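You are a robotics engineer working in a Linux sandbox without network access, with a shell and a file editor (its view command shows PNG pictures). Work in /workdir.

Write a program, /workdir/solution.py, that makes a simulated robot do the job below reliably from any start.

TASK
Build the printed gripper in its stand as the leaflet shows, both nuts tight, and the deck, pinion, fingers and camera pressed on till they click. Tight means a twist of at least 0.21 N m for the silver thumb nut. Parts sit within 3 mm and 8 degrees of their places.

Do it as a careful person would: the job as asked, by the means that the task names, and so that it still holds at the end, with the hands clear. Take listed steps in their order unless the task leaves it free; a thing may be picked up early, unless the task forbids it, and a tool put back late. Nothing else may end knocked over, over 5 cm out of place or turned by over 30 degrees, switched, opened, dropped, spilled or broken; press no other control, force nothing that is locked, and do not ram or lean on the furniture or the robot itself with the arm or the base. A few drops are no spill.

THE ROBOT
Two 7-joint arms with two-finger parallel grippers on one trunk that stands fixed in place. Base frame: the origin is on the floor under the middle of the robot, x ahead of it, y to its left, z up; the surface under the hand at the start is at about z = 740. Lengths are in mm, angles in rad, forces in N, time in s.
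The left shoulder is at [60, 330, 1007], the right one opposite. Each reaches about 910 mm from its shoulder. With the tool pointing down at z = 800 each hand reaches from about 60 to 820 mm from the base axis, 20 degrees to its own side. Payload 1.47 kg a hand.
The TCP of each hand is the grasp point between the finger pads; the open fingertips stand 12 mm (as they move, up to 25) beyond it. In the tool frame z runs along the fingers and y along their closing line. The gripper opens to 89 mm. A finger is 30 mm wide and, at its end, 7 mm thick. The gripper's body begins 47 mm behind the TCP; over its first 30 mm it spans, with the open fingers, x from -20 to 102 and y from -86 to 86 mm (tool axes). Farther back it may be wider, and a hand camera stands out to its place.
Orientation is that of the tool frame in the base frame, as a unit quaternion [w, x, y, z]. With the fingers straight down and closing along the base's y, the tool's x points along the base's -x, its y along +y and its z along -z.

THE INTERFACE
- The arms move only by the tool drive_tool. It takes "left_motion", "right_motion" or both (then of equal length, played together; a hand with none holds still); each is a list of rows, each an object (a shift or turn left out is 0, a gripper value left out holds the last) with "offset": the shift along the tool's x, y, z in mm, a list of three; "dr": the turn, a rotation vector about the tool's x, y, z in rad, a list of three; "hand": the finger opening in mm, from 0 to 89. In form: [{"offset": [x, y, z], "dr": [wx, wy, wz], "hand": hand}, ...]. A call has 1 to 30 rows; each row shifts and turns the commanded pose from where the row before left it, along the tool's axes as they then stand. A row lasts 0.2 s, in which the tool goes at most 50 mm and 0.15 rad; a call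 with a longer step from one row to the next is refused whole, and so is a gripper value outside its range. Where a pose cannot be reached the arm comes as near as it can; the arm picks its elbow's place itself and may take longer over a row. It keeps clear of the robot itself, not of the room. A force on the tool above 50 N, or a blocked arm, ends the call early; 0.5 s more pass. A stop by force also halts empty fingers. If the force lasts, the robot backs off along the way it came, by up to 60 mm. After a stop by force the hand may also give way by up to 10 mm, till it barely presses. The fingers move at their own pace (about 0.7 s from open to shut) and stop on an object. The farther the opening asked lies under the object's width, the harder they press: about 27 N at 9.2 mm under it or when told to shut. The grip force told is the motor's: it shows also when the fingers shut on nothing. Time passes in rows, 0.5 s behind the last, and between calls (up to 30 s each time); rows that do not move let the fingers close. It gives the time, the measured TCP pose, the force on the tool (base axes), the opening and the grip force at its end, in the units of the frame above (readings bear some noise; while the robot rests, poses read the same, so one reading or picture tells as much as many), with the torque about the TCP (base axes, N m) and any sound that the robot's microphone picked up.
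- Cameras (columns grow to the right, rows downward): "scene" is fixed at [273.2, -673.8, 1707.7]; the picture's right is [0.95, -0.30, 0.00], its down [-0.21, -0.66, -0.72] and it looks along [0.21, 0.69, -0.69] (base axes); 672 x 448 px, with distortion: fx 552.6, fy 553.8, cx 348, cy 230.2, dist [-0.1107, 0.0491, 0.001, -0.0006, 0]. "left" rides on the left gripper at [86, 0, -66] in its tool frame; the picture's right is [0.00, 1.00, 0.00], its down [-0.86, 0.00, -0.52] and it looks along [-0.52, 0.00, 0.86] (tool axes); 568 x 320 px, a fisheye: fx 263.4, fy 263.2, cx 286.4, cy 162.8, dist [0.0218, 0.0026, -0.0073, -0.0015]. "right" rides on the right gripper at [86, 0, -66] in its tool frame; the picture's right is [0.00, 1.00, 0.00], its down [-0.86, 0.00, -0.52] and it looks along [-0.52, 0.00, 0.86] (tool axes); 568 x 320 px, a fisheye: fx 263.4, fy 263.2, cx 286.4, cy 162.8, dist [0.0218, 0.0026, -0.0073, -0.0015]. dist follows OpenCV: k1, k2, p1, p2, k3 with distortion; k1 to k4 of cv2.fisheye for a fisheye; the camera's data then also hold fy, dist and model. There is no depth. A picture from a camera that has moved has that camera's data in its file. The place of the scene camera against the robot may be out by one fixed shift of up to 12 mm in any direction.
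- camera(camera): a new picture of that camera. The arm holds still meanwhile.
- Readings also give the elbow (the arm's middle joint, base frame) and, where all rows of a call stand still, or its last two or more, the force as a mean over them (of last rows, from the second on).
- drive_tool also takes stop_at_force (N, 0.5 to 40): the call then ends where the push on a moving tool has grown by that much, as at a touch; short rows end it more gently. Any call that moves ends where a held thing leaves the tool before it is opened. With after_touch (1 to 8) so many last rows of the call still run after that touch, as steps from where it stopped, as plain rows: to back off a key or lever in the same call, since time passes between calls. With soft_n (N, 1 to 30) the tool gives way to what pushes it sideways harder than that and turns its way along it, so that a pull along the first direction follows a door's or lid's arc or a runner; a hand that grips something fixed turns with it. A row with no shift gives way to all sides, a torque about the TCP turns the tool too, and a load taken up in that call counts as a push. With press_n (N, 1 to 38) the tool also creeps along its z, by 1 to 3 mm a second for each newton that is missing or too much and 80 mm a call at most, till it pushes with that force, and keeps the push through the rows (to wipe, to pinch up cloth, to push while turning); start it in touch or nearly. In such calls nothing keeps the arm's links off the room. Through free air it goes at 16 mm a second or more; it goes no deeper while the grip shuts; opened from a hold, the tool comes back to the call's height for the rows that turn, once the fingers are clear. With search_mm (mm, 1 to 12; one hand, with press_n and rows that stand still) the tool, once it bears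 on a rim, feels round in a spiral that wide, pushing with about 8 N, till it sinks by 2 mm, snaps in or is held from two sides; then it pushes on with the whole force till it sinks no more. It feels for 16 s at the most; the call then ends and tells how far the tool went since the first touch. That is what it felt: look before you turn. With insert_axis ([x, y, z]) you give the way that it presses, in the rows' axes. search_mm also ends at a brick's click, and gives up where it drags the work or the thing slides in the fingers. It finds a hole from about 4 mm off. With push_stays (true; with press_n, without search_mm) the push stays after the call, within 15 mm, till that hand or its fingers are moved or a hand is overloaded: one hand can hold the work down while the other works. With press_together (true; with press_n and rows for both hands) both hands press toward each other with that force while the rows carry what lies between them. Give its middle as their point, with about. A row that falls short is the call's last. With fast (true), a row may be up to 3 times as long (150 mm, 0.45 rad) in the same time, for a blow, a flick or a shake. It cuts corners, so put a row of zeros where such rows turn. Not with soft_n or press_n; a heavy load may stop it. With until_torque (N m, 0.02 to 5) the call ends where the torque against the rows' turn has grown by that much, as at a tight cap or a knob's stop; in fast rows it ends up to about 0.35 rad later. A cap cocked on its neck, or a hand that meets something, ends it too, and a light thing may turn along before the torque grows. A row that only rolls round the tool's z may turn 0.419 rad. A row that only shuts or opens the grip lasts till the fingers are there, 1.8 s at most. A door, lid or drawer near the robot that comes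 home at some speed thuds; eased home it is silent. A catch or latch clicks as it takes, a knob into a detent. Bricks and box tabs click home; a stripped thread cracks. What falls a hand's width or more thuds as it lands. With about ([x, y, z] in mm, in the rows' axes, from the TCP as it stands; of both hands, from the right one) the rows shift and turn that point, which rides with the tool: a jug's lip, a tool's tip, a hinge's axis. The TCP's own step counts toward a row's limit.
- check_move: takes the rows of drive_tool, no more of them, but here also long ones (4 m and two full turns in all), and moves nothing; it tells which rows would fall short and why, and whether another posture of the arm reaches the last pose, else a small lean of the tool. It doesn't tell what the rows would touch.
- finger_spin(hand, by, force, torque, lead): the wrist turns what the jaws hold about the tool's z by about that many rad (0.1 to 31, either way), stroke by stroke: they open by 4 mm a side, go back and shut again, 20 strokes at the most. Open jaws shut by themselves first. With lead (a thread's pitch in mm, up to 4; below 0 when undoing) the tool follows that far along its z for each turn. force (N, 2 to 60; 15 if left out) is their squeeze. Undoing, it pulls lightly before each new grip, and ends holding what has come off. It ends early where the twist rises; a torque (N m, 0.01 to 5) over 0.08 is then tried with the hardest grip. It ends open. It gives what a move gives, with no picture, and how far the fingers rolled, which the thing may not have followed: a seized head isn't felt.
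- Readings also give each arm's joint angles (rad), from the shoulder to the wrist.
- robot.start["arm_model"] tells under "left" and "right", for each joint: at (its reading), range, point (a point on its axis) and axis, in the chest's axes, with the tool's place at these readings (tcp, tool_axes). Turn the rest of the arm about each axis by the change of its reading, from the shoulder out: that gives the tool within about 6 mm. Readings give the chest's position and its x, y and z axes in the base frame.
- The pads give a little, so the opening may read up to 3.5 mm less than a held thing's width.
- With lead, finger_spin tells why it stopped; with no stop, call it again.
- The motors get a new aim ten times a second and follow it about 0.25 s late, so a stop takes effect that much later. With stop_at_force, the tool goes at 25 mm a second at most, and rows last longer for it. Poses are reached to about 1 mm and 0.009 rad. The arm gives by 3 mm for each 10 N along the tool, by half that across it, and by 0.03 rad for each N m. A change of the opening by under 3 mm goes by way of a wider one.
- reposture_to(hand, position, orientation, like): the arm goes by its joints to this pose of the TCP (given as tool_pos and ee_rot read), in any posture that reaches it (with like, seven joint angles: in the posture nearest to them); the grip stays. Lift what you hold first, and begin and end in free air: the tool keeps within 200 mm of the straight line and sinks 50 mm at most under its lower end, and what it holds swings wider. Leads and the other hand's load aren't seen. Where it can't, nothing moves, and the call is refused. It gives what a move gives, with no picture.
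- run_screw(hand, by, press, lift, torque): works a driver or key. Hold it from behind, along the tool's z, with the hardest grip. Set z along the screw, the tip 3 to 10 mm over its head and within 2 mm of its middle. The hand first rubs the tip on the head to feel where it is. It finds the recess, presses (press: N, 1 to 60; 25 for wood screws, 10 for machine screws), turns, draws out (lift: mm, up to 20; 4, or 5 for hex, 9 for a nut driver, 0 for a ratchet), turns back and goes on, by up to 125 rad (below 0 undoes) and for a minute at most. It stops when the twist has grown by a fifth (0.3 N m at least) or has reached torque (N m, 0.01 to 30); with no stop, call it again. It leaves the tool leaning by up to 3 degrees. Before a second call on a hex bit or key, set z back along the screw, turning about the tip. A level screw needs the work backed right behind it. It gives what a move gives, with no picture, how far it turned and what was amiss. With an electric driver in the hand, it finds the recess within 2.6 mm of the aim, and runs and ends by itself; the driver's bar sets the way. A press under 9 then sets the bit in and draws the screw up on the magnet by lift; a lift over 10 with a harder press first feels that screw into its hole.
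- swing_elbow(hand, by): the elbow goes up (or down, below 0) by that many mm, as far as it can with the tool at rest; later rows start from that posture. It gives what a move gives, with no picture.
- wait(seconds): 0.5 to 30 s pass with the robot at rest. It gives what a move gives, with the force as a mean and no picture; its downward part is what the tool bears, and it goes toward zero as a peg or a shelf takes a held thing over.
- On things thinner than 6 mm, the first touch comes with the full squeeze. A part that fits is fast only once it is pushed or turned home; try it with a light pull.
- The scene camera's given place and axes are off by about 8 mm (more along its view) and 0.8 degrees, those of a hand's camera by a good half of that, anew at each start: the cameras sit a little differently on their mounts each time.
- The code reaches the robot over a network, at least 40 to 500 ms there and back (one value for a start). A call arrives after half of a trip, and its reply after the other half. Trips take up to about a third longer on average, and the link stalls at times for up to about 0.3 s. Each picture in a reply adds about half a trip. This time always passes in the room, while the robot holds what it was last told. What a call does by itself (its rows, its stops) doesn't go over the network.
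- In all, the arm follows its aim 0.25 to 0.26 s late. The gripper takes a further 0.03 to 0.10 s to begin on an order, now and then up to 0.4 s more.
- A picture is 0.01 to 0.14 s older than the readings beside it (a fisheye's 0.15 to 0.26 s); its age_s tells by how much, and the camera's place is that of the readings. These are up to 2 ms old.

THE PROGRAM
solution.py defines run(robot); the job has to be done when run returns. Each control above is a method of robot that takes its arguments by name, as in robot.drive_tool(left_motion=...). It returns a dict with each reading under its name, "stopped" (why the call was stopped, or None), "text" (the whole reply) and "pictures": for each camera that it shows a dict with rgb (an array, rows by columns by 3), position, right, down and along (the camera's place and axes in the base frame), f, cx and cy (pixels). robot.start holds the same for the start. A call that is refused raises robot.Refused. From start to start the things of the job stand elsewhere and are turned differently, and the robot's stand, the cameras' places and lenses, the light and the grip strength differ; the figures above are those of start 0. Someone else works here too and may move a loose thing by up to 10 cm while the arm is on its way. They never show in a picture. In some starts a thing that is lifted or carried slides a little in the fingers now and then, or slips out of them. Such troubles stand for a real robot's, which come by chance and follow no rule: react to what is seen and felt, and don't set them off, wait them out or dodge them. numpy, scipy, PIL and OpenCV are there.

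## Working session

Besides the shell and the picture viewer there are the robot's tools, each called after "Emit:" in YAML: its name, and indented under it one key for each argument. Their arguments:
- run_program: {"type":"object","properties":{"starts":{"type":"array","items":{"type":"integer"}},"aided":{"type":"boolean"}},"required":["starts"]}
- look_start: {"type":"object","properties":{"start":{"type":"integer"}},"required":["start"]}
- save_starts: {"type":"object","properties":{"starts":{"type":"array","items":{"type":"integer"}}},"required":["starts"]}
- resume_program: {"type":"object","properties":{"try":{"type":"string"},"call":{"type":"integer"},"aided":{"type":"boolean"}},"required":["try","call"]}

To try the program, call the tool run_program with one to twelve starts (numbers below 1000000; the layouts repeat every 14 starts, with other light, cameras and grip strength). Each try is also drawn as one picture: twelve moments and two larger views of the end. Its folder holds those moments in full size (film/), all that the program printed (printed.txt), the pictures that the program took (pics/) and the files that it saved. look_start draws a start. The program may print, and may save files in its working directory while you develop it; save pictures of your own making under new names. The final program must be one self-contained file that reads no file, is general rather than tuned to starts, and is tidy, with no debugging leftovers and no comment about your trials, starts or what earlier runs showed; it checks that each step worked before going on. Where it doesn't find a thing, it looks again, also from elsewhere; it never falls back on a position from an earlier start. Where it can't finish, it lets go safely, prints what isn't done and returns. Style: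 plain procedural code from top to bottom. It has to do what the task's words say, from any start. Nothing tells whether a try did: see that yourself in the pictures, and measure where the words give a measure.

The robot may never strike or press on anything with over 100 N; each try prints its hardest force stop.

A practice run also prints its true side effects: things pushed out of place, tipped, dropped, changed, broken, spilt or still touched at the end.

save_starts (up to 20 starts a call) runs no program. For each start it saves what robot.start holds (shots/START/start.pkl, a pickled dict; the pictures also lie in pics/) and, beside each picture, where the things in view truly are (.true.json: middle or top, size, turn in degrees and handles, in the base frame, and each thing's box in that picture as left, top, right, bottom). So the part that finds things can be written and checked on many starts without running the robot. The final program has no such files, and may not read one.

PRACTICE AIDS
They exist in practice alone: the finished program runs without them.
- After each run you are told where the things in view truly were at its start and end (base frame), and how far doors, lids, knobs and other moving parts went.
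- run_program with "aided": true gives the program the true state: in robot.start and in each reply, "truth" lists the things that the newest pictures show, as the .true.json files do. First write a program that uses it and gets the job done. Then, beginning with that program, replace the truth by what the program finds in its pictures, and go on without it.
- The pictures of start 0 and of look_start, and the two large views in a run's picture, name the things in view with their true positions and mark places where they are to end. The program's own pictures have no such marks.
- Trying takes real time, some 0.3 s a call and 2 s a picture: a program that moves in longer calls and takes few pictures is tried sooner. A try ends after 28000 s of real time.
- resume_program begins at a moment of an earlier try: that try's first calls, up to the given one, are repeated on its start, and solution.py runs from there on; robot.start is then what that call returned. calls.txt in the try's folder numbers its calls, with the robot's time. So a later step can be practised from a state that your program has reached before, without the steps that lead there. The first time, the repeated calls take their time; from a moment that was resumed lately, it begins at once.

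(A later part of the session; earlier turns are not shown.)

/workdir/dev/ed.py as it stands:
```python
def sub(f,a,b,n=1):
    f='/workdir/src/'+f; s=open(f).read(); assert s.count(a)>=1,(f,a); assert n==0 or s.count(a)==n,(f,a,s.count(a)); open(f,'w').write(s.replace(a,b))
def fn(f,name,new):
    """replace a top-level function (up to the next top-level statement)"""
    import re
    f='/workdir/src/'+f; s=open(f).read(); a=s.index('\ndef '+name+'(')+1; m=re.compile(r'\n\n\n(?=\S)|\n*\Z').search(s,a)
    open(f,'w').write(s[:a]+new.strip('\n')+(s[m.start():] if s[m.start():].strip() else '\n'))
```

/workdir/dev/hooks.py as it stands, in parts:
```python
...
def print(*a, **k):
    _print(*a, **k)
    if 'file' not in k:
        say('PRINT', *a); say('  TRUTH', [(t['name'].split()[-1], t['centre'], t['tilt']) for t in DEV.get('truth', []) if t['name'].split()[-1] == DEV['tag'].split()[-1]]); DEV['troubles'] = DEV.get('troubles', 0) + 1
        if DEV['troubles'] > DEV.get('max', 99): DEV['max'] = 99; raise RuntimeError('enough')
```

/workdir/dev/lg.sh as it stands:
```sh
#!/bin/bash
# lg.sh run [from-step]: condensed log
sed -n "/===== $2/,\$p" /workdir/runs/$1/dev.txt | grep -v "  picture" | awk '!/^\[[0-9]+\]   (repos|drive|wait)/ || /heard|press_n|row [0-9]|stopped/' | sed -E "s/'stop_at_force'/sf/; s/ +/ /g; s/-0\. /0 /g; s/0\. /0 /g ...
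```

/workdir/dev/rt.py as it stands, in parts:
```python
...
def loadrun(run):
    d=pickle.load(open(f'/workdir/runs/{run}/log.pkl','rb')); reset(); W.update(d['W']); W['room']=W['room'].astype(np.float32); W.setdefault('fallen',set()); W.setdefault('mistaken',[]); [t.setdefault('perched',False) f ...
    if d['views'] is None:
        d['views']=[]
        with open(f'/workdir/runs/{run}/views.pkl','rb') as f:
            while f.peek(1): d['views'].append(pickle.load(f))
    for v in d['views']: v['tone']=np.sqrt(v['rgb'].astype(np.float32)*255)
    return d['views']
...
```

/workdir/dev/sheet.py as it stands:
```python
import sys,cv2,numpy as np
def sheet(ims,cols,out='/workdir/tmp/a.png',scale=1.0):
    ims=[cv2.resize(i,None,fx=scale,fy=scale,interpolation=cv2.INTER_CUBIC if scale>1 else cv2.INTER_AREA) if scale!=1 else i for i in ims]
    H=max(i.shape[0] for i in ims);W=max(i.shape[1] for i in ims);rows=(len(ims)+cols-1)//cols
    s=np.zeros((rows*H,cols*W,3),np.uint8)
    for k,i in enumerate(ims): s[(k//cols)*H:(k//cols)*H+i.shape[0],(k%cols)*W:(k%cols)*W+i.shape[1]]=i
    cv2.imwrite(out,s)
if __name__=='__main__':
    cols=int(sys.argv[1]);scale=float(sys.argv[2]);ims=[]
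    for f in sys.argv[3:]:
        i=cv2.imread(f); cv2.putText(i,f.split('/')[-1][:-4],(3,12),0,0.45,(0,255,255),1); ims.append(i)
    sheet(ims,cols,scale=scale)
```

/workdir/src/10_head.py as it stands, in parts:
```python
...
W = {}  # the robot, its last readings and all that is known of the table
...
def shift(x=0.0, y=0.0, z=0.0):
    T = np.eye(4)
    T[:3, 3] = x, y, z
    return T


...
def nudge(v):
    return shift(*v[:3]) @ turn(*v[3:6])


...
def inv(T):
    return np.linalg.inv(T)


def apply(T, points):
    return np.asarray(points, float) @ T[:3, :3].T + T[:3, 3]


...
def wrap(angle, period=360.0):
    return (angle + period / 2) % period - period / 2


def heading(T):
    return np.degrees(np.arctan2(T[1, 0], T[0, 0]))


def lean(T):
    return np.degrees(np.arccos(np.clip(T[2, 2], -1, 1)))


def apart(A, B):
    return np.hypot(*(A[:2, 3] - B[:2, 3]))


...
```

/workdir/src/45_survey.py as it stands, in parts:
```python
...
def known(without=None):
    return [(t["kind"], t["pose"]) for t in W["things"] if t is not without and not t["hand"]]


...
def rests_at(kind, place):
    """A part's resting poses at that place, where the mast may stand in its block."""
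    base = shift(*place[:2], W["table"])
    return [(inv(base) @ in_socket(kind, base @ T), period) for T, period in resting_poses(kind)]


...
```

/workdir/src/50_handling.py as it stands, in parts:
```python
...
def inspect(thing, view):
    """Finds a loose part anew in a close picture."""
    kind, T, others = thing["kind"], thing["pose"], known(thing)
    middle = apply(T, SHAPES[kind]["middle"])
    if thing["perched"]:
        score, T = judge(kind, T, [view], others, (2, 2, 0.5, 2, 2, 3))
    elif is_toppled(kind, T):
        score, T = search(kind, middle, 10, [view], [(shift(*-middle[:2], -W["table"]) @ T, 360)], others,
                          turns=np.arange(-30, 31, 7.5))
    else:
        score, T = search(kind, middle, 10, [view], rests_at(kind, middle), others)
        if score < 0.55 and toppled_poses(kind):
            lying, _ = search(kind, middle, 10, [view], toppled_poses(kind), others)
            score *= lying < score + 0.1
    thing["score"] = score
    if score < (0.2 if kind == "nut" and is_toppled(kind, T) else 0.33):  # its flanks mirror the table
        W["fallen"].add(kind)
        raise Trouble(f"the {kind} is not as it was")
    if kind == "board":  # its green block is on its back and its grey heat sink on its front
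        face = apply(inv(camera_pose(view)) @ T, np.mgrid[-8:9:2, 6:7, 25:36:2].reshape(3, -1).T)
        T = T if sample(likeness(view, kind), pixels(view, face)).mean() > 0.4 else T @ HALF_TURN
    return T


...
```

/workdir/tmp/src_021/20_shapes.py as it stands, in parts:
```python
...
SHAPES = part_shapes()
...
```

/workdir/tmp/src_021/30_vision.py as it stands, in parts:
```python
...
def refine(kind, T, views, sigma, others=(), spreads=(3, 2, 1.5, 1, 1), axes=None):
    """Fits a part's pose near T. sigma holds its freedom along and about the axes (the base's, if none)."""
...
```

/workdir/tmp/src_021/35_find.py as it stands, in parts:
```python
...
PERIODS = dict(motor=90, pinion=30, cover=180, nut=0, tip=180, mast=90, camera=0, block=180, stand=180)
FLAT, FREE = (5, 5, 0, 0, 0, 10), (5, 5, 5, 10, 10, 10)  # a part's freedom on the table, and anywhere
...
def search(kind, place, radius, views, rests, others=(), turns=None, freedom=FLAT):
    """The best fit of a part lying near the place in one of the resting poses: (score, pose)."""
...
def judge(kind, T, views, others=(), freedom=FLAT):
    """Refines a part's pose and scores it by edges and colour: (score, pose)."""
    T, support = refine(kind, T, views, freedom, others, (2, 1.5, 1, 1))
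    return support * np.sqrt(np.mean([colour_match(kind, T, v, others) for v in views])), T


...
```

```bash
cd /workdir; for s in 14 15 16 17 18 19 20 22 24; do echo "== $s"; cat runs/022_start$s/printed.txt | head -20; grep -c . runs/022_start$s/dev.txt; tail -1 runs/022_start$s/calls.txt | cut -c1-120; done; dev/lg.sh 022_start16 "mast" 200 | head -90
```

```text
== 14
left nut: the nut is not as it was
undone []
575
550 1190.0 s reposture_to
== 15
undone []
597
563 1252.2 s reposture_to
== 16
mast: the mast did not go in
camera: the fingers did not shut on the camera
undone []
734
684 1356.2 s reposture_to
== 17
undone []
575
542 1144.2 s reposture_to
== 18
undone []
624
588 1322.3 s reposture_to
== 19
case: the tip is not as it was
undone []
635
614 1421.2 s reposture_to
== 20
cover: the cover did not go in
cover: the cover did not go in
cover: the cover did not go in
cover: the cover did not go in
cover: the cover did not go in
cover: the cover did not go in
cover: the cover did not go in
FAILED the cover could not be put in
undone ['cover', 'right nut', 'left nut', 'right finger', 'left finger', 'right tip', 'left tip', 'board', 'mast', 'camera']
1471
1287 2016.5 s reposture_to
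== 22
pinion: the pinion slipped out of the fingers
cover: the cover slipped out of the fingers
cover: the cover slipped out of the fingers
cover: no hand can take the cover as it lies
cover: no hand can take the cover as it lies
cover: no hand can take the cover as it lies
cover: no hand can take the cover as it lies
cover: no hand can take the cover as it lies
FAILED the cover could not be put in
undone ['cover', 'right nut', 'left nut', 'right finger', 'left finger', 'right tip', 'left tip', 'board', 'mast', 'camera']
570
602 1022.8 s reposture_to
== 24
undone []
611
567 1337.4 s reposture_to
[418] ===== mast
[422] inspect mast 0.76 [662. 82.] lean 0 moved 0.1
[432] SLID mast [-1.3 0 1. 0 -1.4 0 ]
[432] line_up [0.1 0.5 0.2]
[435] drive l n=23 {sf: 5} [562.4, 241.0, 865.2] F [0.7, 0.1, 1.3] M [-0.02, -0.01, 0.01] w 11.9 24.1 row 11: TOUCH 
[435] off [ 0.3 0.8 10.6]
[436] drive l n=7 {'press_n': 10, 'soft_n': 2} [562.9, 240.8, 864.7] F [-2.0, 0.3, 8.8] M [0.02, -0.02, -0.02] w 11.9 24.1 
[437] off [ 1.4 0.4 10.5]
[439] is_caught False 0.4 [('left_force', [-0.1, 0.5, -0.5]), ('left_mean force', [-0.07, 0.08, -0.14]), ('left_finger_force', 24.1)]
[439] off [ 1.4 0.4 17.2]
[442] drive l n=23 {sf: 5} [562.1, 239.1, 864.8] F [0.2, -0.3, 0.4] M [0.03, -0.05, 0.0] w 11.9 23.9 row 11: TOUCH 
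[442] off [ 0.6 -1.3 10.3]
[443] drive l n=7 {'press_n': 10, 'soft_n': 2} [563.0, 238.8, 864.7] F [-2.2, -0.2, 10.6] M [0.0, -0.01, 0.0] w 11.9 24.3 
[444] off [ 2. -1.7 10.5]
[446] is_caught False 0.4 [('left_force', [-0.4, 0.0, -0.4]), ('left_mean force', [0.1, -0.13, 0.14]), ('left_finger_force', 24.6)]
[446] off [ 2.7 -1.7 16.3]
[449] drive l n=23 {sf: 5} [561.2, 241.0, 865.1] F [0.1, 0.7, 0.0] M [-0.02, -0.01, -0.04] w 11.9 24.2 row 11: TOUCH 
[449] off [-0.3 0.7 10.6]
[450] drive l n=7 {'press_n': 10, 'soft_n': 2} [562.2, 240.7, 864.7] F [-2.7, 0.1, 11.2] M [-0.01, 0.0, -0.01] w 11.9 24.2 
[451] off [ 1. 0.3 10.5]
[453] is_caught False 0.4 [('left_force', [-0.6, 0.5, -0.2]), ('left_mean force', [-0.15, -0.11, 0.06]), ('left_finger_force', 23.9)]
[453] off [ 1.3 0.2 17. ]
[456] drive l n=23 {sf: 5} [562.1, 239.5, 865.1] F [-0.7, 0.4, 0.0] M [-0.03, 0.0, -0.04] w 11.9 24.4 row 12: TOUCH 
[456] off [ 0.6 -0.8 10.6]
[457] drive l n=7 {'press_n': 10, 'soft_n': 2} [562.5, 239.7, 864.8] F [-0.5, 1.1, 9.1] M [0.0, -0.07, 0.02] w 11.9 23.8 
[458] off [ 1.2 -0.8 10.5]
[460] is_caught False 0.4 [('left_force', [0.8, 0.0, -0.4]), ('left_mean force', [0.04, -0.01, -0.05]), ('left_finger_force', 24.7)]
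[460] off [ 0.3 -0.6 16.7]
[465] line_up [-0.7 0.6 0.2]
[468] drive l n=23 {sf: 5} [563.9, 239.8, 865.2] F [-0.3, -1.0, 0.8] M [0.0, 0.01, 0.03] w 11.9 24.5 row 11: TOUCH 
[468] off [ 1.3 -0.5 10.6]
[469] drive l n=7 {'press_n': 10, 'soft_n': 2} [564.0, 239.7, 864.8] F [-1.2, 1.4, 9.6] M [0.01, 0.0, -0.02] w 11.9 24.0 
[470] off [ 1.8 -0.5 10.5]
[472] is_caught False 0.1 [('left_force', [0.9, -0.5, 0.9]), ('left_mean force', [-0.49, 0.37, -0.14]), ('left_finger_force', 23.6)]
[472] off [ 2.5 -0.9 15.9]
[475] drive l n=23 {sf: 5} [562.5, 239.9, 864.8] F [-0.1, 0.5, 0.3] M [-0.01, 0.01, 0.01] w 11.9 24.2 row 11: TOUCH 
[475] off [-0.2 -0.3 10.2]
[476] drive l n=7 {'press_n': 10, 'soft_n': 2} [563.6, 239.5, 864.8] F [-2.9, 0.1, 10.8] M [0.02, -0.06, 0.0] w 11.9 24.0 
[477] off [ 1.7 -0.6 10.5]
[479] is_caught False 0.1 [('left_force', [0.3, 0.2, 0.5]), ('left_mean force', [0.06, 0.06, -0.14]), ('left_finger_force', 23.7)]
[479] off [ 1.8 -0.8 15.8]
[482] drive l n=23 {sf: 5} [563.5, 240.7, 864.9] F [0.5, 0.5, 0.4] M [-0.03, -0.03, 0.01] w 11.9 23.9 row 12: TOUCH 
[482] off [ 1.4 0.5 10.3]
[483] drive l n=7 {'press_n': 10, 'soft_n': 2} [563.8, 240.4, 864.6] F [-1.4, -0.1, 9.3] M [-0.02, 0.01, -0.02] w 11.9 23.8 
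[484] off [ 1.6 0.3 10.3]
[486] is_caught False 0.1 [('left_force', [0.2, 0.2, -0.8]), ('left_mean force', [0.06, 0.12, -0.15]), ('left_finger_force', 24.6)]
[486] off [ 2. 0.2 15.9]
[489] drive l n=23 {sf: 5} [563.3, 240.9, 865.0] F [-0.2, -0.1, 0.5] M [0.01, 0.0, -0.01] w 11.9 23.8 row 11: TOUCH 
[489] off [ 0.8 0.8 10.4]
[490] drive l n=7 {'press_n': 10, 'soft_n': 2} [563.8, 240.8, 864.7] F [-1.6, 0.9, 8.9] M [-0.02, -0.01, 0.0] w 11.9 23.6 
[491] off [ 1.8 0.7 10.4]
[493] is_caught False 0.1 [('left_force', [0.0, -0.2, -0.3]), ('left_mean force', [0.22, 0.04, -0.1]), ('left_finger_force', 24.0)]
[493] off [ 1.6 1.8 16.2]
[498] line_up [-0.6 0.5 0.2]
[501] drive l n=23 {sf: 5} [563.1, 240.6, 864.8] F [-0.1, -1.0, 0.3] M [0.03, 0.0, 0.01] w 11.9 24.1 row 11: TOUCH 
[501] off [ 0.3 0.1 10.2]
[502] drive l n=7 {'press_n': 10, 'soft_n': 2} [563.9, 240.7, 864.7] F [-1.7, 0.2, 8.0] M [0.02, 0.0, -0.04] w 11.9 24.7 
[503] off [ 1.7 0.1 10.5]
[505] is_caught False -0.1 [('left_force', [-0.3, 0.0, -0.8]), ('left_mean force', [-0.01, 0.23, -0.1]), ('left_finger_force', 23.8)]
[505] off [ 2.4 -0.5 16.5]
[508] drive l n=23 {sf: 5} [562.5, 239.9, 864.9] F [-0.2, -0.5, 0.1] M [-0.05, 0.01, 0.03] w 11.9 23.9 row 11: TOUCH 
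[508] off [-0.2 -0.5 10.4]
[509] drive l n=7 {'press_n': 10, 'soft_n': 2} [562.6, 239.9, 864.6] F [-0.6, 0.5, 8.9] M [0.03, -0.03, 0.01] w 11.9 24.0 
[510] off [ 0.7 -0.5 10.3]
[512] is_caught False -0.1 [('left_force', [0.0, 1.1, 0.5]), ('left_mean force', [-0.11, -0.19, 0.15]), ('left_finger_force', 24.1)]
[512] off [ 0.9 -0.8 16. ]
[515] drive l n=23 {sf: 5} [562.2, 240.9, 865.1] F [0.0, 0.2, 1.5] M [0.02, 0.05, 0.04] w 11.9 24.5 row 12: TOUCH 
[515] off [-0.5 0.7 10.6]
[516] drive l n=7 {'press_n': 10, 'soft_n': 2} [562.5, 240.5, 864.7] F [-1.2, -0.4, 9.1] M [0.01, -0.02, -0.01] w 11.9 24.4 
[517] off [ 0.6 0.1 10.4]
[519] is_caught False -0.1 [('left_force', [0.1, -0.2, -0.5]), ('left_mean force', [-0.17, -0.06, -0.19]), ('left_finger_force', 24.5)]
[519] off [ 0 0 15.8]
[522] drive l n=23 {sf: 5} [564.1, 240.6, 865.0] F [-0.6, -0.6, -0.1] M [0.0, 0.01, 0.0] w 11.9 24.4 row 9: TOUCH 
[522] off [ 1.6 0.5 10.5]
[523] drive l n=7 {'press_n': 10, 'soft_n': 2} [563.8, 240.6, 864.6] F [-1.3, -0.2, 8.5] M [0.0, -0.03, -0.04] w 11.9 24.4 
[524] off [ 1.8 0.4 10.4]
[526] is_caught False -0.1 [('left_force', [0.5, -0.3, -0.3]), ('left_mean force', [0.25, -0.07, 0.19]), ('left_finger_force', 24.1)]
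[526] off [ 1.3 0.4 16.2]
[527] PRINT mast: the mast did not go in
[527] TRUTH [('mast', [571.0, 240.0, 841.0], 2)]
[534] drive l n=12 {sf: 3} [476.1, 20.3, 800.0] F [-0.4, 0.8, 0.1] M [0.0, 0.01, 0.01] w 11.9 24.4 row 12: TOUCH 
[569] found 1s [('block', [656.0, 114.0], 0, 0.71), ('camera', [645.0, -35.0], 0, 0.63), ('mast', [469.0, 19.0], 0, 0.54)] missing []
[579] study mast 3s 0.75 [468. 19. 770.] lean 0 TRUE [([468.0, 20.0, 769.0], 0)]
[583] inspect mast 0.77 [467. 19.] lean 0 moved 0.7
[592] line_up [-0.4 0.7 0.2]
[595] drive l n=23 {sf: 5} [561.7, 240.3, 863.9] F [-0.5, 0.9, 0.2] M [-0.03, 0.02, 0.01] w 12.1 22.1 row 11: TOUCH 
[595] off [-0.4 -0.1 10.4]
[596] drive l n=7 {'press_n': 10, 'soft_n': 2} [560.3, 240.7, 852.7] F [-0.8, -0.5, 1.8] M [-0.01, -0.03, 0.0] w 12.1 21.7 
[597] off [-1.8 0.3 -0.8]
[601] seen_at [ 0.5 -0.3 -0.6] 0.72
```

```bash
cd /workdir; grep -h "inspect" runs/022_start*/dev.txt runs/021_start*/dev.txt| awk '{print $3, $4}' | sort -k1,1 -k2,2n | awk '{a[$1]=a[$1]" "$2} END{for(k in a) print k":"a[k]}'; echo; grep -h "seen_at" -B40 runs/022_start*/dev.txt >/dev/null; python3 - <<'E'
import glob,re,collections
D=collections.defaultdict(list)
for f in sorted(glob.glob('/workdir/runs/02[12]_start*/dev.txt')):
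    step=None
    for l in open(f):
        if '=====' in l: step=l.split('=====')[1].strip().split()[-1]
        if 'seen_at' in l: D[step].append(float(l.split()[-1]))
for k,v in D.items(): print(k,sorted(v))
E
```

```text
camera: 0.6 0.61 0.62 0.62 0.63 0.64 0.64 0.64 0.64 0.65 0.65 0.65 0.66 0.66 0.66 0.67 0.68 0.69
pinion: 0.56 0.58 0.63 0.64 0.67 0.67 0.68 0.69 0.7 0.71 0.72 0.72 0.73 0.73 0.73 0.74 0.75 0.75 0.76 0.76 0.76 0.76 0.77 0.78 0.78
line: 1325,
finger: 0.34 0.66 0.66 0.67 0.67 0.69 0.7 0.71 0.71 0.71 0.72 0.72 0.73 0.74 0.75 0.76 0.76 0.77 0.78 0.78 0.79 0.79 0.79 0.8 0.81 0.82 0.82 0.82 0.82 0.83 0.83 0.83 0.83 0.83 0.84 0.84 0.85 0.86 0.87 0.87 0.87 0.88 0.88 0.88 0.89 0.9 0.91
nut: 0.5 0.54 0.55 0.56 0.57 0.58 0.58 0.59 0.59 0.59 0.6 0.6 0.6 0.6 0.6 0.61 0.61 0.61 0.61 0.62 0.62 0.62 0.62 0.62 0.62 0.62 0.63 0.63 0.63 0.63 0.64 0.64 0.64 0.65 0.65 0.65 0.65 0.66 0.67 0.73
nearest_twin(kind,: inspect(thing,
board: 0.46 0.61 0.61 0.62 0.67 0.7 0.7 0.7 0.71 0.73 0.74 0.74 0.75 0.76 0.77 0.77 0.78 0.78 0.78 0.78 0.81
tip: 0.72 0.72 0.75 0.76 0.77 0.78 0.78 0.78 0.78 0.79 0.79 0.79 0.79 0.8 0.8 0.8 0.8 0.81 0.81 0.82 0.82 0.82 0.82 0.83 0.83 0.83 0.84 0.84 0.84 0.84 0.85 0.85 0.88 0.88
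motor: 0.44 0.5 0.53 0.6 0.6 0.6 0.62 0.62 0.63 0.63 0.64 0.65 0.66 0.66 0.67 0.67 0.67 0.68 0.68 0.68 0.73
deck: 0.66 0.68 0.7 0.73 0.73 0.75 0.75 0.77 0.78 0.79 0.8 0.8 0.8 0.8 0.8 0.8 0.81 0.82 0.82 0.82 0.82 0.83 0.83 0.84
mast: 0.6 0.64 0.67 0.67 0.68 0.7 0.7 0.72 0.72 0.72 0.73 0.74 0.74 0.75 0.76 0.76 0.77 0.77 0.77 0.77 0.8 0.8 0.8 0.8 0.82 0.82 0.84
case: 0.54 0.56 0.56 0.59 0.6 0.61 0.62 0.63 0.63 0.64 0.65 0.65 0.65 0.65 0.66 0.66 0.66 0.66 0.68 0.69
rack: 0.37 0.39 0.46 0.5 0.54 0.56 0.58 0.63 0.64 0.64 0.68 0.68 0.69 0.71 0.74 0.75 0.75 0.75 0.77 0.77 0.78 0.78 0.79 0.79 0.79 0.81 0.81 0.81 0.81 0.82 0.82 0.82 0.82 0.82 0.83 0.83 0.83 0.84 0.84 0.84 0.85 0.85 0.85 0.86 0.86 0.87
cover: 0.6 0.67 0.71 0.71 0.71 0.72 0.73 0.73 0.73 0.74 0.75 0.75 0.75 0.75 0.76 0.76 0.76 0.77 0.77 0.77 0.78 0.78 0.79 0.79 0.79 0.8 0.8 0.8 0.8 0.81 0.81 0.81 0.81 0.81 0.82 0.82 0.84 0.85

case [0.54, 0.64, 0.65, 0.65, 0.67, 0.67, 0.67, 0.67, 0.67, 0.68, 0.69, 0.69, 0.69, 0.7, 0.73, 0.73, 0.73, 0.75]
motor [0.59, 0.67, 0.69, 0.71, 0.71, 0.73, 0.74, 0.75, 0.76, 0.76, 0.76, 0.77, 0.78, 0.79, 0.79, 0.8, 0.83]
deck [0.8, 0.8, 0.8, 0.8, 0.81, 0.82, 0.82, 0.82, 0.82, 0.83, 0.83, 0.84, 0.84, 0.84, 0.84, 0.84, 0.85]
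pinion [0.59, 0.67, 0.69, 0.7, 0.73, 0.73, 0.74, 0.74, 0.75, 0.75, 0.75, 0.78, 0.79, 0.81, 0.81, 0.81, 0.83]
rack [0.4, 0.48, 0.5, 0.51, 0.53, 0.56, 0.57, 0.57, 0.58, 0.59, 0.59, 0.6, 0.61, 0.61, 0.63, 0.63, 0.63, 0.64, 0.67, 0.67, 0.67, 0.68, 0.68, 0.68, 0.69, 0.7, 0.72, 0.72, 0.73, 0.75, 0.75, 0.78, 0.8, 0.81]
cover [0.84, 0.85, 0.87, 0.87, 0.87, 0.87, 0.87, 0.88, 0.88, 0.88, 0.88, 0.89, 0.89, 0.9]
nut [0.26, 0.3, 0.38, 0.44, 0.47, 0.48, 0.49, 0.5, 0.5, 0.51, 0.51, 0.56, 0.58, 0.59, 0.61, 0.62, 0.64, 0.66, 0.67, 0.68, 0.69, 0.71, 0.71, 0.72, 0.73]
finger [0.58, 0.6, 0.6, 0.63, 0.64, 0.67, 0.69, 0.71, 0.74, 0.74, 0.74, 0.74, 0.75, 0.75, 0.77, 0.77, 0.78, 0.79, 0.79, 0.79, 0.79, 0.81, 0.83, 0.87]
tip [0.46, 0.61, 0.66, 0.68, 0.69, 0.7, 0.71, 0.73, 0.73, 0.73, 0.77, 0.79, 0.8, 0.81, 0.81, 0.81, 0.81, 0.81, 0.82, 0.82, 0.82, 0.87, 0.88, 0.88]
board [0.33, 0.41, 0.53, 0.6, 0.62, 0.62, 0.63, 0.67, 0.69, 0.8, 0.87, 0.89]
mast [0.68, 0.72, 0.73, 0.74, 0.76, 0.76, 0.78, 0.78, 0.8, 0.81, 0.83, 0.85]
camera [0.69, 0.71, 0.72, 0.72, 0.72, 0.73, 0.75, 0.75, 0.76, 0.78, 0.79, 0.79]
```

```bash
cd /workdir; dev/lg.sh 022_start16 "camera" 200 | head -20; grep -n "inspect rack 0.[345]\|inspect finger 0.3\|inspect motor 0.4\|inspect board 0.4" -B1 runs/02[12]_start*/dev.txt | cut -c1-150; cat dev/k9.py | head -30
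```

```text
[601] ===== camera
[606] inspect camera 0.64 [645. -35.] lean 0 moved 0.4
[611] PRINT camera: the fingers did not shut on the camera
[611] TRUTH [('camera', [589.0, 15.0, 753.0], 0)]
[646] found 1s [('block', [656.0, 114.0], 0, 0.61), ('camera', [589.0, 14.0], 0, 0.6)] missing []
[656] study camera 2s 0.56 [588. 13. 753.] lean 0 TRUE [([589.0, 15.0, 753.0], 0)]
[660] inspect camera 0.64 [588. 13.] lean 0 moved 0.2
[670] line_up [0 0.1 0 ]
[673] drive l n=20 {sf: 5} [567.2, 240.0, 871.7] F [-0.9, 0.3, 0.4] M [0.02, 0.03, -0.02] w 25.5 25.0 row 19: TOUCH heard=snap
[673] off [-0.1 -0.1 0.7]
[677] seen_at [-0.4 -0.1 0 ] 0.75
[677] truth camera [ -1. -37.4 115.9] yaw 14.0 tilt 0 [843.0, 869.0]
[677] CHECKPOINT camera cpu 86s 241 MB 03:58:22
[684] PRINT undone []
[684] TRUTH [('camera', [567.0, 240.0, 856.0], 0)]
runs/021_start0/dev.txt-191-[224]   picture 55:motor
runs/021_start0/dev.txt:192:[224] inspect motor 0.44 [ 555. -227.] lean 90 moved 1.5
--
runs/021_start12/dev.txt-249-[269]   picture 65:back rack
runs/021_start12/dev.txt:250:[269] inspect rack 0.46 [460. 193.] lean 0 moved 1.7
--
runs/021_start7/dev.txt-634-[683]   picture 159:right finger
runs/021_start7/dev.txt:635:[683] inspect finger 0.34 [615. 113.] lean 86 moved 0.7
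--
runs/021_start8/dev.txt-270-[281]   picture 62:front rack
runs/021_start8/dev.txt:271:[281] inspect rack 0.58 [456. 449.] lean 0 moved 1.1
--
runs/022_start18/dev.txt-507-[478]   picture 89:board
runs/022_start18/dev.txt:508:[478] inspect board 0.46 [492.  40.] lean 90 moved 2.3
--
runs/022_start19/dev.txt-277-[295]   picture 66:front rack
runs/022_start19/dev.txt:278:[295] inspect rack 0.5 [397. 354.] lean 0 moved 3.0
--
runs/022_start20/dev.txt-154-[163]   picture 38:back rack
runs/022_start20/dev.txt:155:[163] inspect rack 0.37 [718.  71.] lean 0 moved 11.8
--
runs/022_start20/dev.txt-158-[167]   picture 39:back rack
runs/022_start20/dev.txt:159:[167] inspect rack 0.39 [718.  74.] lean 0 moved 3.9
--
runs/022_start22/dev.txt-261-[276]   picture 62:front rack
runs/022_start22/dev.txt:262:[276] inspect rack 0.54 [454. 449.] lean 0 moved 1.3
--
runs/022_start24/dev.txt-193-[194]   picture 43:front rack
runs/022_start24/dev.txt:194:[194] inspect rack 0.56 [384. 202.] lean 0 moved 2.0
from rt import *
import rt,sys
V=loadrun('021_start12')
v=[v for v in V if v['tag'].endswith('board')]
th=[t for t in v[2]['things'] if t['kind']=='board'][0]; W['things']=v[2]['things']
W['read']={'right_grip_width':36,'left_grip_width':50}; W['at_work']=None
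rt.swing=lambda *a:None
for H in (170,200):
    board = shift(450, 0, W["table"] + H)
    board = board if (board @ inv(th["in_hand"]))[1, 2] > 0 else board @ HALF_TURN
    T=board@inv(th['in_hand']); bad=[];n=0
    G = max((grip_at((0, 10, 28), 4, 36, angle) for angle in ACROSS_X), key=lambda G: (board @ G)[1, 0])
    for (x,y),yaw in itertools.product(((520,-125),(400,-200),(700,-150),(470,20),(400,150)),list(range(0,70,3))+list(range(70,360,25))):
        start=shift(x,y,833)@turn(z=yaw)@DOWN; q=posture('right',start)
        if q is None: continue
        n+=1; rt.tool_pose=lambda h:start; rt.joints_of=lambda h:q; W['at_work']=None
        try: travel('right',T)
        except Refusal: bad.append((x,y,yaw))
    print(H,n,len(bad),bad, 'left',posture('left',raised(board@G,90)),posture('left',board@G))
```

```bash
cd /workdir/dev; cat > m1.py <<'E'
"""replay the inspect calls of runs against the truth"""
from rt import *
import rt,sys,re,time
kinds=sys.argv[1].split(',')
for run in sys.argv[2:]:
    L=open(f'/workdir/runs/{run}/dev.txt').read().split('\n'); V=None
    for a,b in zip(L,L[1:]):
        m=re.match(r'\[\d+\] inspect (\w+) ([\d.]+)',b)
        if not m or (kinds!=['all'] and m[1] not in kinds): continue
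        if V is None: V=loadrun(run)
        i=int(a.split('picture ')[1].split(':')[0]); v=V[i]; W['things']=v['things']; kind=m[1]
        th=min([t for t in v['things'] if t['kind']==kind and not t['fixed']],key=lambda t:apart(t['pose'],v['tool']))
        tr=[t for t in v['truth'] or [] if t['name'].split()[-1]==kind]
        mid=lambda T:apply(T,SHAPES[kind]['middle'])
        if not tr: continue
        tr=min(tr,key=lambda t:np.linalg.norm(t['centre']-mid(th['pose'])))
        s0,T0=judge(kind,th['pose'],[v],known(th))
        try: T=inspect(th,v)
        except Trouble as e: print(run,i,e); continue
        e=lambda T:np.r_[(mid(T)-tr['centre'])[:2],wrap(heading(T)-tr['yaw'],PERIODS.get(kind,360) or 1)].round(1)
        print(run,i,kind,'was',m[2],'| expected',e(th['pose']),'| judged',round(s0,2),e(T0),'| now',round(th['score'],2),e(T),'lean',round(lean(T)),flush=True)
E
python3 m1.py rack 022_start{14,15,16,17,18,19,20,22,24} 021_start{8,12}
```

```text
022_start14 19 rack was 0.85 | expected [ 0.2 -0.1 -2.7] | judged 0.5 [ 0.  -0.4 -3.2] | now 0.85 [ 0.2 -1.5  0.5] lean 0
022_start14 41 rack was 0.77 | expected [-0.9 -1.4 -0.5] | judged 0.77 [-0.7 -1.2 -0.4] | now 0.77 [-0.8 -1.1 -0.5] lean 0
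022_start14 45 rack was 0.71 | expected [ 0. -1.  0.] | judged 0.74 [-0.3 -0.9  0. ] | now 0.71 [-0.6 -0.9  0.1] lean 0
022_start15 19 rack was 0.81 | expected [ 0.3  0.  -1.7] | judged 0.77 [ 0.1  0.3 -0.4] | now 0.81 [ 0.1  0.2 -0.1] lean 0
022_start15 44 rack was 0.86 | expected [-1.  1.  0.] | judged 0.65 [-1.   1.1 -0.3] | now 0.86 [ 0.5  0.2 -0.3] lean 0
022_start15 48 rack was 0.78 | expected [ 1.8  1.5 -0.5] | judged 0.7 [1.  1.1 0.8] | now 0.78 [0.8 0.9 0.1] lean 0
022_start16 37 rack was 0.75 | expected [-1.   0.5  1.3] | judged 0.42 [-1.1 -0.2  2.6] | now 0.75 [-0.7 -1.1  0.1] lean 0
022_start16 41 rack was 0.83 | expected [-0.2 -0.5 -0.5] | judged 0.79 [-0.8 -1.4 -0.7] | now 0.83 [-0.9 -1.5 -0.7] lean 0
022_start17 38 rack was 0.83 | expected [-2.4  0.1 -0.1] | judged 0.83 [-1.9 -0.3 -0. ] | now 0.83 [-1.9 -0.3 -0. ] lean 0
022_start17 42 rack was 0.81 | expected [-2.1  0.5 -0.2] | judged 0.8 [-1.4 -0.  -0.4] | now 0.81 [-1.3 -0.  -0.4] lean 0
022_start18 19 rack was 0.85 | expected [ 0.5 -0.6  0.5] | judged 0.85 [ 0.7 -1.1  0.3] | now 0.85 [ 0.7 -1.1  0.3] lean 0
022_start18 44 rack was 0.85 | expected [ 0.5 -0.7 -0.7] | judged 0.84 [ 1.  -1.1 -0.6] | now 0.85 [ 1.  -1.1 -0.6] lean 0
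022_start18 48 rack was 0.64 | expected [ 1. -1.  0.] | judged 0.64 [ 0.8 -1.3 -0.3] | now 0.64 [ 0.7 -1.3 -0.4] lean 0
022_start19 62 rack was 0.64 | expected [0.2 0.6 0.2] | judged 0.79 [ 0.5 -0.  -0.1] | now 0.64 [ 0.6 -0.4 -1.3] lean 0
022_start19 66 rack was 0.5 | expected [ 0.1  1.6 -1.2] | judged 0.61 [ 0.1  0.5 -0.7] | now 0.5 [-1.9 -0.6 -0.7] lean 0
022_start20 38 rack was 0.37 | expected [-1.3 -1.1  0.7] | judged 0.56 [-1.4 -1.4  0.4] | now 0.37 [ 3.6  9.6 -0.1] lean 0
022_start20 39 rack was 0.39 | expected [ 3.6  9.6 -0.1] | judged 0.4 [ 3.5  9.9 -0.2] | now 0.39 [ 4.1 13.4 -3.7] lean 0
022_start20 43 rack was 0.79 | expected [-0.5 -0.9  0.2] | judged 0.79 [-0.5 -0.7 -0. ] | now 0.79 [-0.5 -0.7 -0.1] lean 0
022_start22 58 rack was 0.68 | expected [-1.1  0.5  2.4] | judged 0.57 [-0.5 -0.5  0.6] | now 0.68 [-0.3 -0.6 -0.3] lean 0
022_start22 62 rack was 0.54 | expected [-1.3 -0.5 -1.3] | judged 0.78 [-1.8 -0.7 -0.3] | now 0.54 [-1.9  0.6 -3.4] lean 0
022_start24 39 rack was 0.78 | expected [ 0.8 -2.  -0.4] | judged 0.79 [ 0.5 -1.3 -0.5] | now 0.78 [ 0.5 -1.3 -0.5] lean 0
022_start24 43 rack was 0.56 | expected [ 0.8 -0.3 -1.2] | judged 0.81 [ 1.  -0.9 -0.3] | now 0.56 [-1.   0.4 -0.5] lean 0
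021_start8 58 rack was 0.74 | expected [ 1.5  0.8 -0.3] | judged 0.54 [ 1.7  0.5 -0.8] | now 0.74 [ 1.  -0.3 -0.5] lean 0
021_start8 62 rack was 0.58 | expected [ 1.4  2.  -2.3] | judged 0.59 [ 0.9  1.1 -1.5] | now 0.58 [ 0.6  1.2 -2.4] lean 0
021_start12 65 rack was 0.46 | expected [ 1.5  1.1 -0.7] | judged 0.76 [ 1.1  1.1 -0. ] | now 0.46 [ 1.5  2.8 -4.8] lean 0
021_start12 69 rack was 0.82 | expected [0.2 1.1 0.9] | judged 0.82 [ 1.1  0.5 -0.2] | now 0.82 [ 1.2  0.4 -0.4] lean 0
```

```bash
cd /workdir/dev; cp -r ../src ../tmp/src_022; python3 - <<'E'
from ed import *
fn('45_survey.py','climb','''
def climb(kind, T, views, others, freedom=FREE):
    """Improves the fit of a part by trying steps around it, wide ones if it may lie at any tilt: (score, pose)."""
    sizes, spreads = ((5, 5, 5, 8, 8, 8), (8, 6, 4, 3)) if freedom is FREE else ((1.5, 1.5, 0, 0, 0, 3), (1.5,))
    steps = np.unique(np.vstack([np.zeros(6), np.diag(sizes), -np.diag(sizes)]) + 0.0, axis=0)
    best = (0.0, T)
    for _ in range(8):
        score, T = best
        pivot = shift(*apply(T, SHAPES[kind]["middle"]))
        for step in steps:
            U, _ = refine(kind, pivot @ nudge(step) @ inv(pivot) @ T, views, freedom, others, spreads)
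            best = max(best, judge(kind, U, views, others, freedom), key=lambda b: b[0])
        if best[0] < score + 0.01:
            break
    return best
''')
sub('50_handling.py','''        score, T = search(kind, middle, 10, [view], rests_at(kind, middle), others)
''','''        starts = T, search(kind, middle, 10, [view], rests_at(kind, middle), others)[1]
        score, T = max((climb(kind, U, [view], others, FLAT) for U in starts), key=lambda f: f[0])
''')
E
time python3 m1.py rack 022_start{14,15,16,17,18,19,20,22,24} 021_start{8,12}
```

```text
022_start14 19 rack was 0.85 | expected [ 0.2 -0.1 -2.7] | judged 0.5 [ 0.  -0.4 -3.2] | now 0.85 [ 0.2 -1.5  0.5] lean 0
022_start14 41 rack was 0.77 | expected [-0.9 -1.4 -0.5] | judged 0.77 [-0.7 -1.2 -0.4] | now 0.77 [-0.7 -1.1 -0.5] lean 0
022_start14 45 rack was 0.71 | expected [ 0. -1.  0.] | judged 0.74 [-0.3 -0.9  0. ] | now 0.75 [-0.3 -0.9  0. ] lean 0
022_start15 19 rack was 0.81 | expected [ 0.3  0.  -1.7] | judged 0.77 [ 0.1  0.3 -0.4] | now 0.81 [0.  0.2 0.1] lean 0
022_start15 44 rack was 0.86 | expected [-1.  1.  0.] | judged 0.65 [-1.   1.1 -0.3] | now 0.86 [ 0.5  0.1 -0.3] lean 0
022_start15 48 rack was 0.78 | expected [ 1.8  1.5 -0.5] | judged 0.7 [1.  1.1 0.8] | now 0.78 [0.9 0.9 0. ] lean 0
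022_start16 37 rack was 0.75 | expected [-1.   0.5  1.3] | judged 0.42 [-1.1 -0.2  2.6] | now 0.75 [-0.6 -1.1  0.1] lean 0
022_start16 41 rack was 0.83 | expected [-0.2 -0.5 -0.5] | judged 0.79 [-0.8 -1.4 -0.7] | now 0.83 [-0.9 -1.5 -0.8] lean 0
022_start17 38 rack was 0.83 | expected [-2.4  0.1 -0.1] | judged 0.83 [-1.9 -0.3 -0. ] | now 0.83 [-1.9 -0.3 -0. ] lean 0
022_start17 42 rack was 0.81 | expected [-2.1  0.5 -0.2] | judged 0.8 [-1.4 -0.  -0.4] | now 0.81 [-1.4 -0.  -0.4] lean 0
022_start18 19 rack was 0.85 | expected [ 0.5 -0.6  0.5] | judged 0.85 [ 0.7 -1.1  0.3] | now 0.86 [ 0.7 -1.1  0.3] lean 0
022_start18 44 rack was 0.85 | expected [ 0.5 -0.7 -0.7] | judged 0.84 [ 1.  -1.1 -0.6] | now 0.85 [ 1.  -1.2 -0.7] lean 0
022_start18 48 rack was 0.64 | expected [ 1. -1.  0.] | judged 0.64 [ 0.8 -1.3 -0.3] | now 0.64 [ 0.7 -1.3 -0.3] lean 0
022_start19 62 rack was 0.64 | expected [0.2 0.6 0.2] | judged 0.79 [ 0.5 -0.  -0.1] | now 0.79 [ 0.5 -0.  -0. ] lean 0
022_start19 66 rack was 0.5 | expected [ 0.1  1.6 -1.2] | judged 0.61 [ 0.1  0.5 -0.7] | now 0.66 [ 0.1  0.2 -0.2] lean 0
022_start20 38 rack was 0.37 | expected [-1.3 -1.1  0.7] | judged 0.56 [-1.4 -1.4  0.4] | now 0.56 [-1.4 -1.4  0.4] lean 0
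022_start20 39 rack was 0.39 | expected [ 3.6  9.6 -0.1] | judged 0.4 [ 3.5  9.9 -0.2] | now 0.45 [2.3 7.6 0.3] lean 0
022_start20 43 rack was 0.79 | expected [-0.5 -0.9  0.2] | judged 0.79 [-0.5 -0.7 -0. ] | now 0.78 [-0.5 -0.7 -0.1] lean 0
022_start22 58 rack was 0.68 | expected [-1.1  0.5  2.4] | judged 0.57 [-0.5 -0.5  0.6] | now 0.68 [-0.3 -0.6 -0.3] lean 0
022_start22 62 rack was 0.54 | expected [-1.3 -0.5 -1.3] | judged 0.78 [-1.8 -0.7 -0.3] | now 0.79 [-1.8 -0.7 -0.3] lean 0
022_start24 39 rack was 0.78 | expected [ 0.8 -2.  -0.4] | judged 0.79 [ 0.5 -1.3 -0.5] | now 0.78 [ 0.4 -1.3 -0.6] lean 0
022_start24 43 rack was 0.56 | expected [ 0.8 -0.3 -1.2] | judged 0.81 [ 1.  -0.9 -0.3] | now 0.82 [ 1.  -0.9 -0.4] lean 0
021_start8 58 rack was 0.74 | expected [ 1.5  0.8 -0.3] | judged 0.54 [ 1.7  0.5 -0.8] | now 0.74 [ 1.  -0.4 -0.3] lean 0
021_start8 62 rack was 0.58 | expected [ 1.4  2.  -2.3] | judged 0.59 [ 0.9  1.1 -1.5] | now 0.75 [ 0.7  0.3 -0.1] lean 0
021_start12 65 rack was 0.46 | expected [ 1.5  1.1 -0.7] | judged 0.76 [ 1.1  1.1 -0. ] | now 0.76 [ 1.1  1.1 -0. ] lean 0
021_start12 69 rack was 0.82 | expected [0.2 1.1 0.9] | judged 0.82 [ 1.1  0.5 -0.2] | now 0.82 [ 1.1  0.5 -0.2] lean 0
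real	0m49.097s
user	0m48.108s
sys	0m0.928s
```

```bash
cd /workdir/dev; (python3 m1.py case,motor,deck,pinion,cover,nut,finger,tip,board,mast,camera 022_start{14,15,16,17,18} > ../tmp/m1a.txt &  python3 m1.py case,motor,deck,pinion,cover,nut,finger,tip,board,mast,camera 022_start{19,20,22,24} 021_start{8,12} > ../tmp/m1b.txt; wait); cat ../tmp/m1[ab].txt | python3 -c "
import sys,re,collections,numpy as np
D=collections.defaultdict(list)
for l in sys.stdin:
    m=re.search(r' (\w+) was ([\d.]+).*now ([\d.]+) \[(.*)\] lean (\d+)',l)
    if not m: print(l.strip()); continue
    e=np.array(m[4].split(),float); D[m[1]].append((float(m[2]),float(m[3]),np.hypot(*e[:2]),abs(e[2]),int(m[5])))
    if np.hypot(*e[:2])>2.5 or (abs(e[2])>2 and int(m[5])==0) or float(m[3])<0.55: print(l.strip())
for k,v in D.items():
    v=np.array(v); print(k,len(v),'was',v[:,0].min(),v[:,0].mean().round(2),'now',v[:,1].min(),v[:,1].mean().round(2),'err',v[:,2].mean().round(1),v[:,2].max().round(1))
"
```

```text
022_start14 97 mast was 0.67 | expected [ 0.6 -0.8 -0.9] | judged 0.62 [0.5 0.1 0.6] | now 0.68 [0.4 0.3 2.3] lean 0
022_start16 22 motor was 0.5 | expected [-0.4 -0.5 -0.2] | judged 0.4 [-0.9 -0.7  0.9] | now 0.5 [-1.4 -1.3 -0.1] lean 0
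022_start16 101 mast was 0.77 | expected [-0.  -1.  -1.5] | judged 0.74 [-0.2 -1.  -1.2] | now 0.79 [-0.6 -1.   3.6] lean 0
022_start17 50 nut was 0.5 | expected [-1.8 -0.4 -0.3] | judged 0.49 [-1.9 -0.9  0.1] | now 0.52 [-2.  -1.   0.4] lean 0
022_start17 90 mast was 0.77 | expected [ 0. -1.  0.] | judged 0.78 [-0.8 -0.7  1.5] | now 0.78 [-0.9 -0.7  2.6] lean 0
022_start18 89 board was 0.46 | expected [-1.  0.  0.] | judged 0.31 [-0.4 -0.   0.9] | now 0.47 [ 1.2  0.  -0.1] lean 90
022_start18 97 mast was 0.72 | expected [ 1.2 -1.  -0.5] | judged 0.51 [ 0.9 -1.3 -6.8] | now 0.74 [ 0.2  1.2 -3.5] lean 0
cover 27 was 0.67 0.78 now 0.67 0.78 err 1.3 2.1
case 12 was 0.54 0.63 now 0.56 0.64 err 1.1 1.7
motor 12 was 0.5 0.62 now 0.5 0.64 err 1.3 2.0
deck 12 was 0.7 0.8 now 0.7 0.8 err 1.1 1.9
pinion 17 was 0.63 0.72 now 0.64 0.73 err 1.2 1.7
nut 22 was 0.5 0.61 now 0.52 0.62 err 1.2 2.2
finger 21 was 0.67 0.78 now 0.67 0.78 err 1.1 2.0
tip 21 was 0.72 0.81 now 0.72 0.81 err 1.2 2.3
board 15 was 0.46 0.71 now 0.47 0.71 err 0.8 1.5
mast 17 was 0.64 0.76 now 0.68 0.77 err 1.0 1.6
camera 11 was 0.61 0.65 now 0.61 0.65 err 1.2 1.7
```

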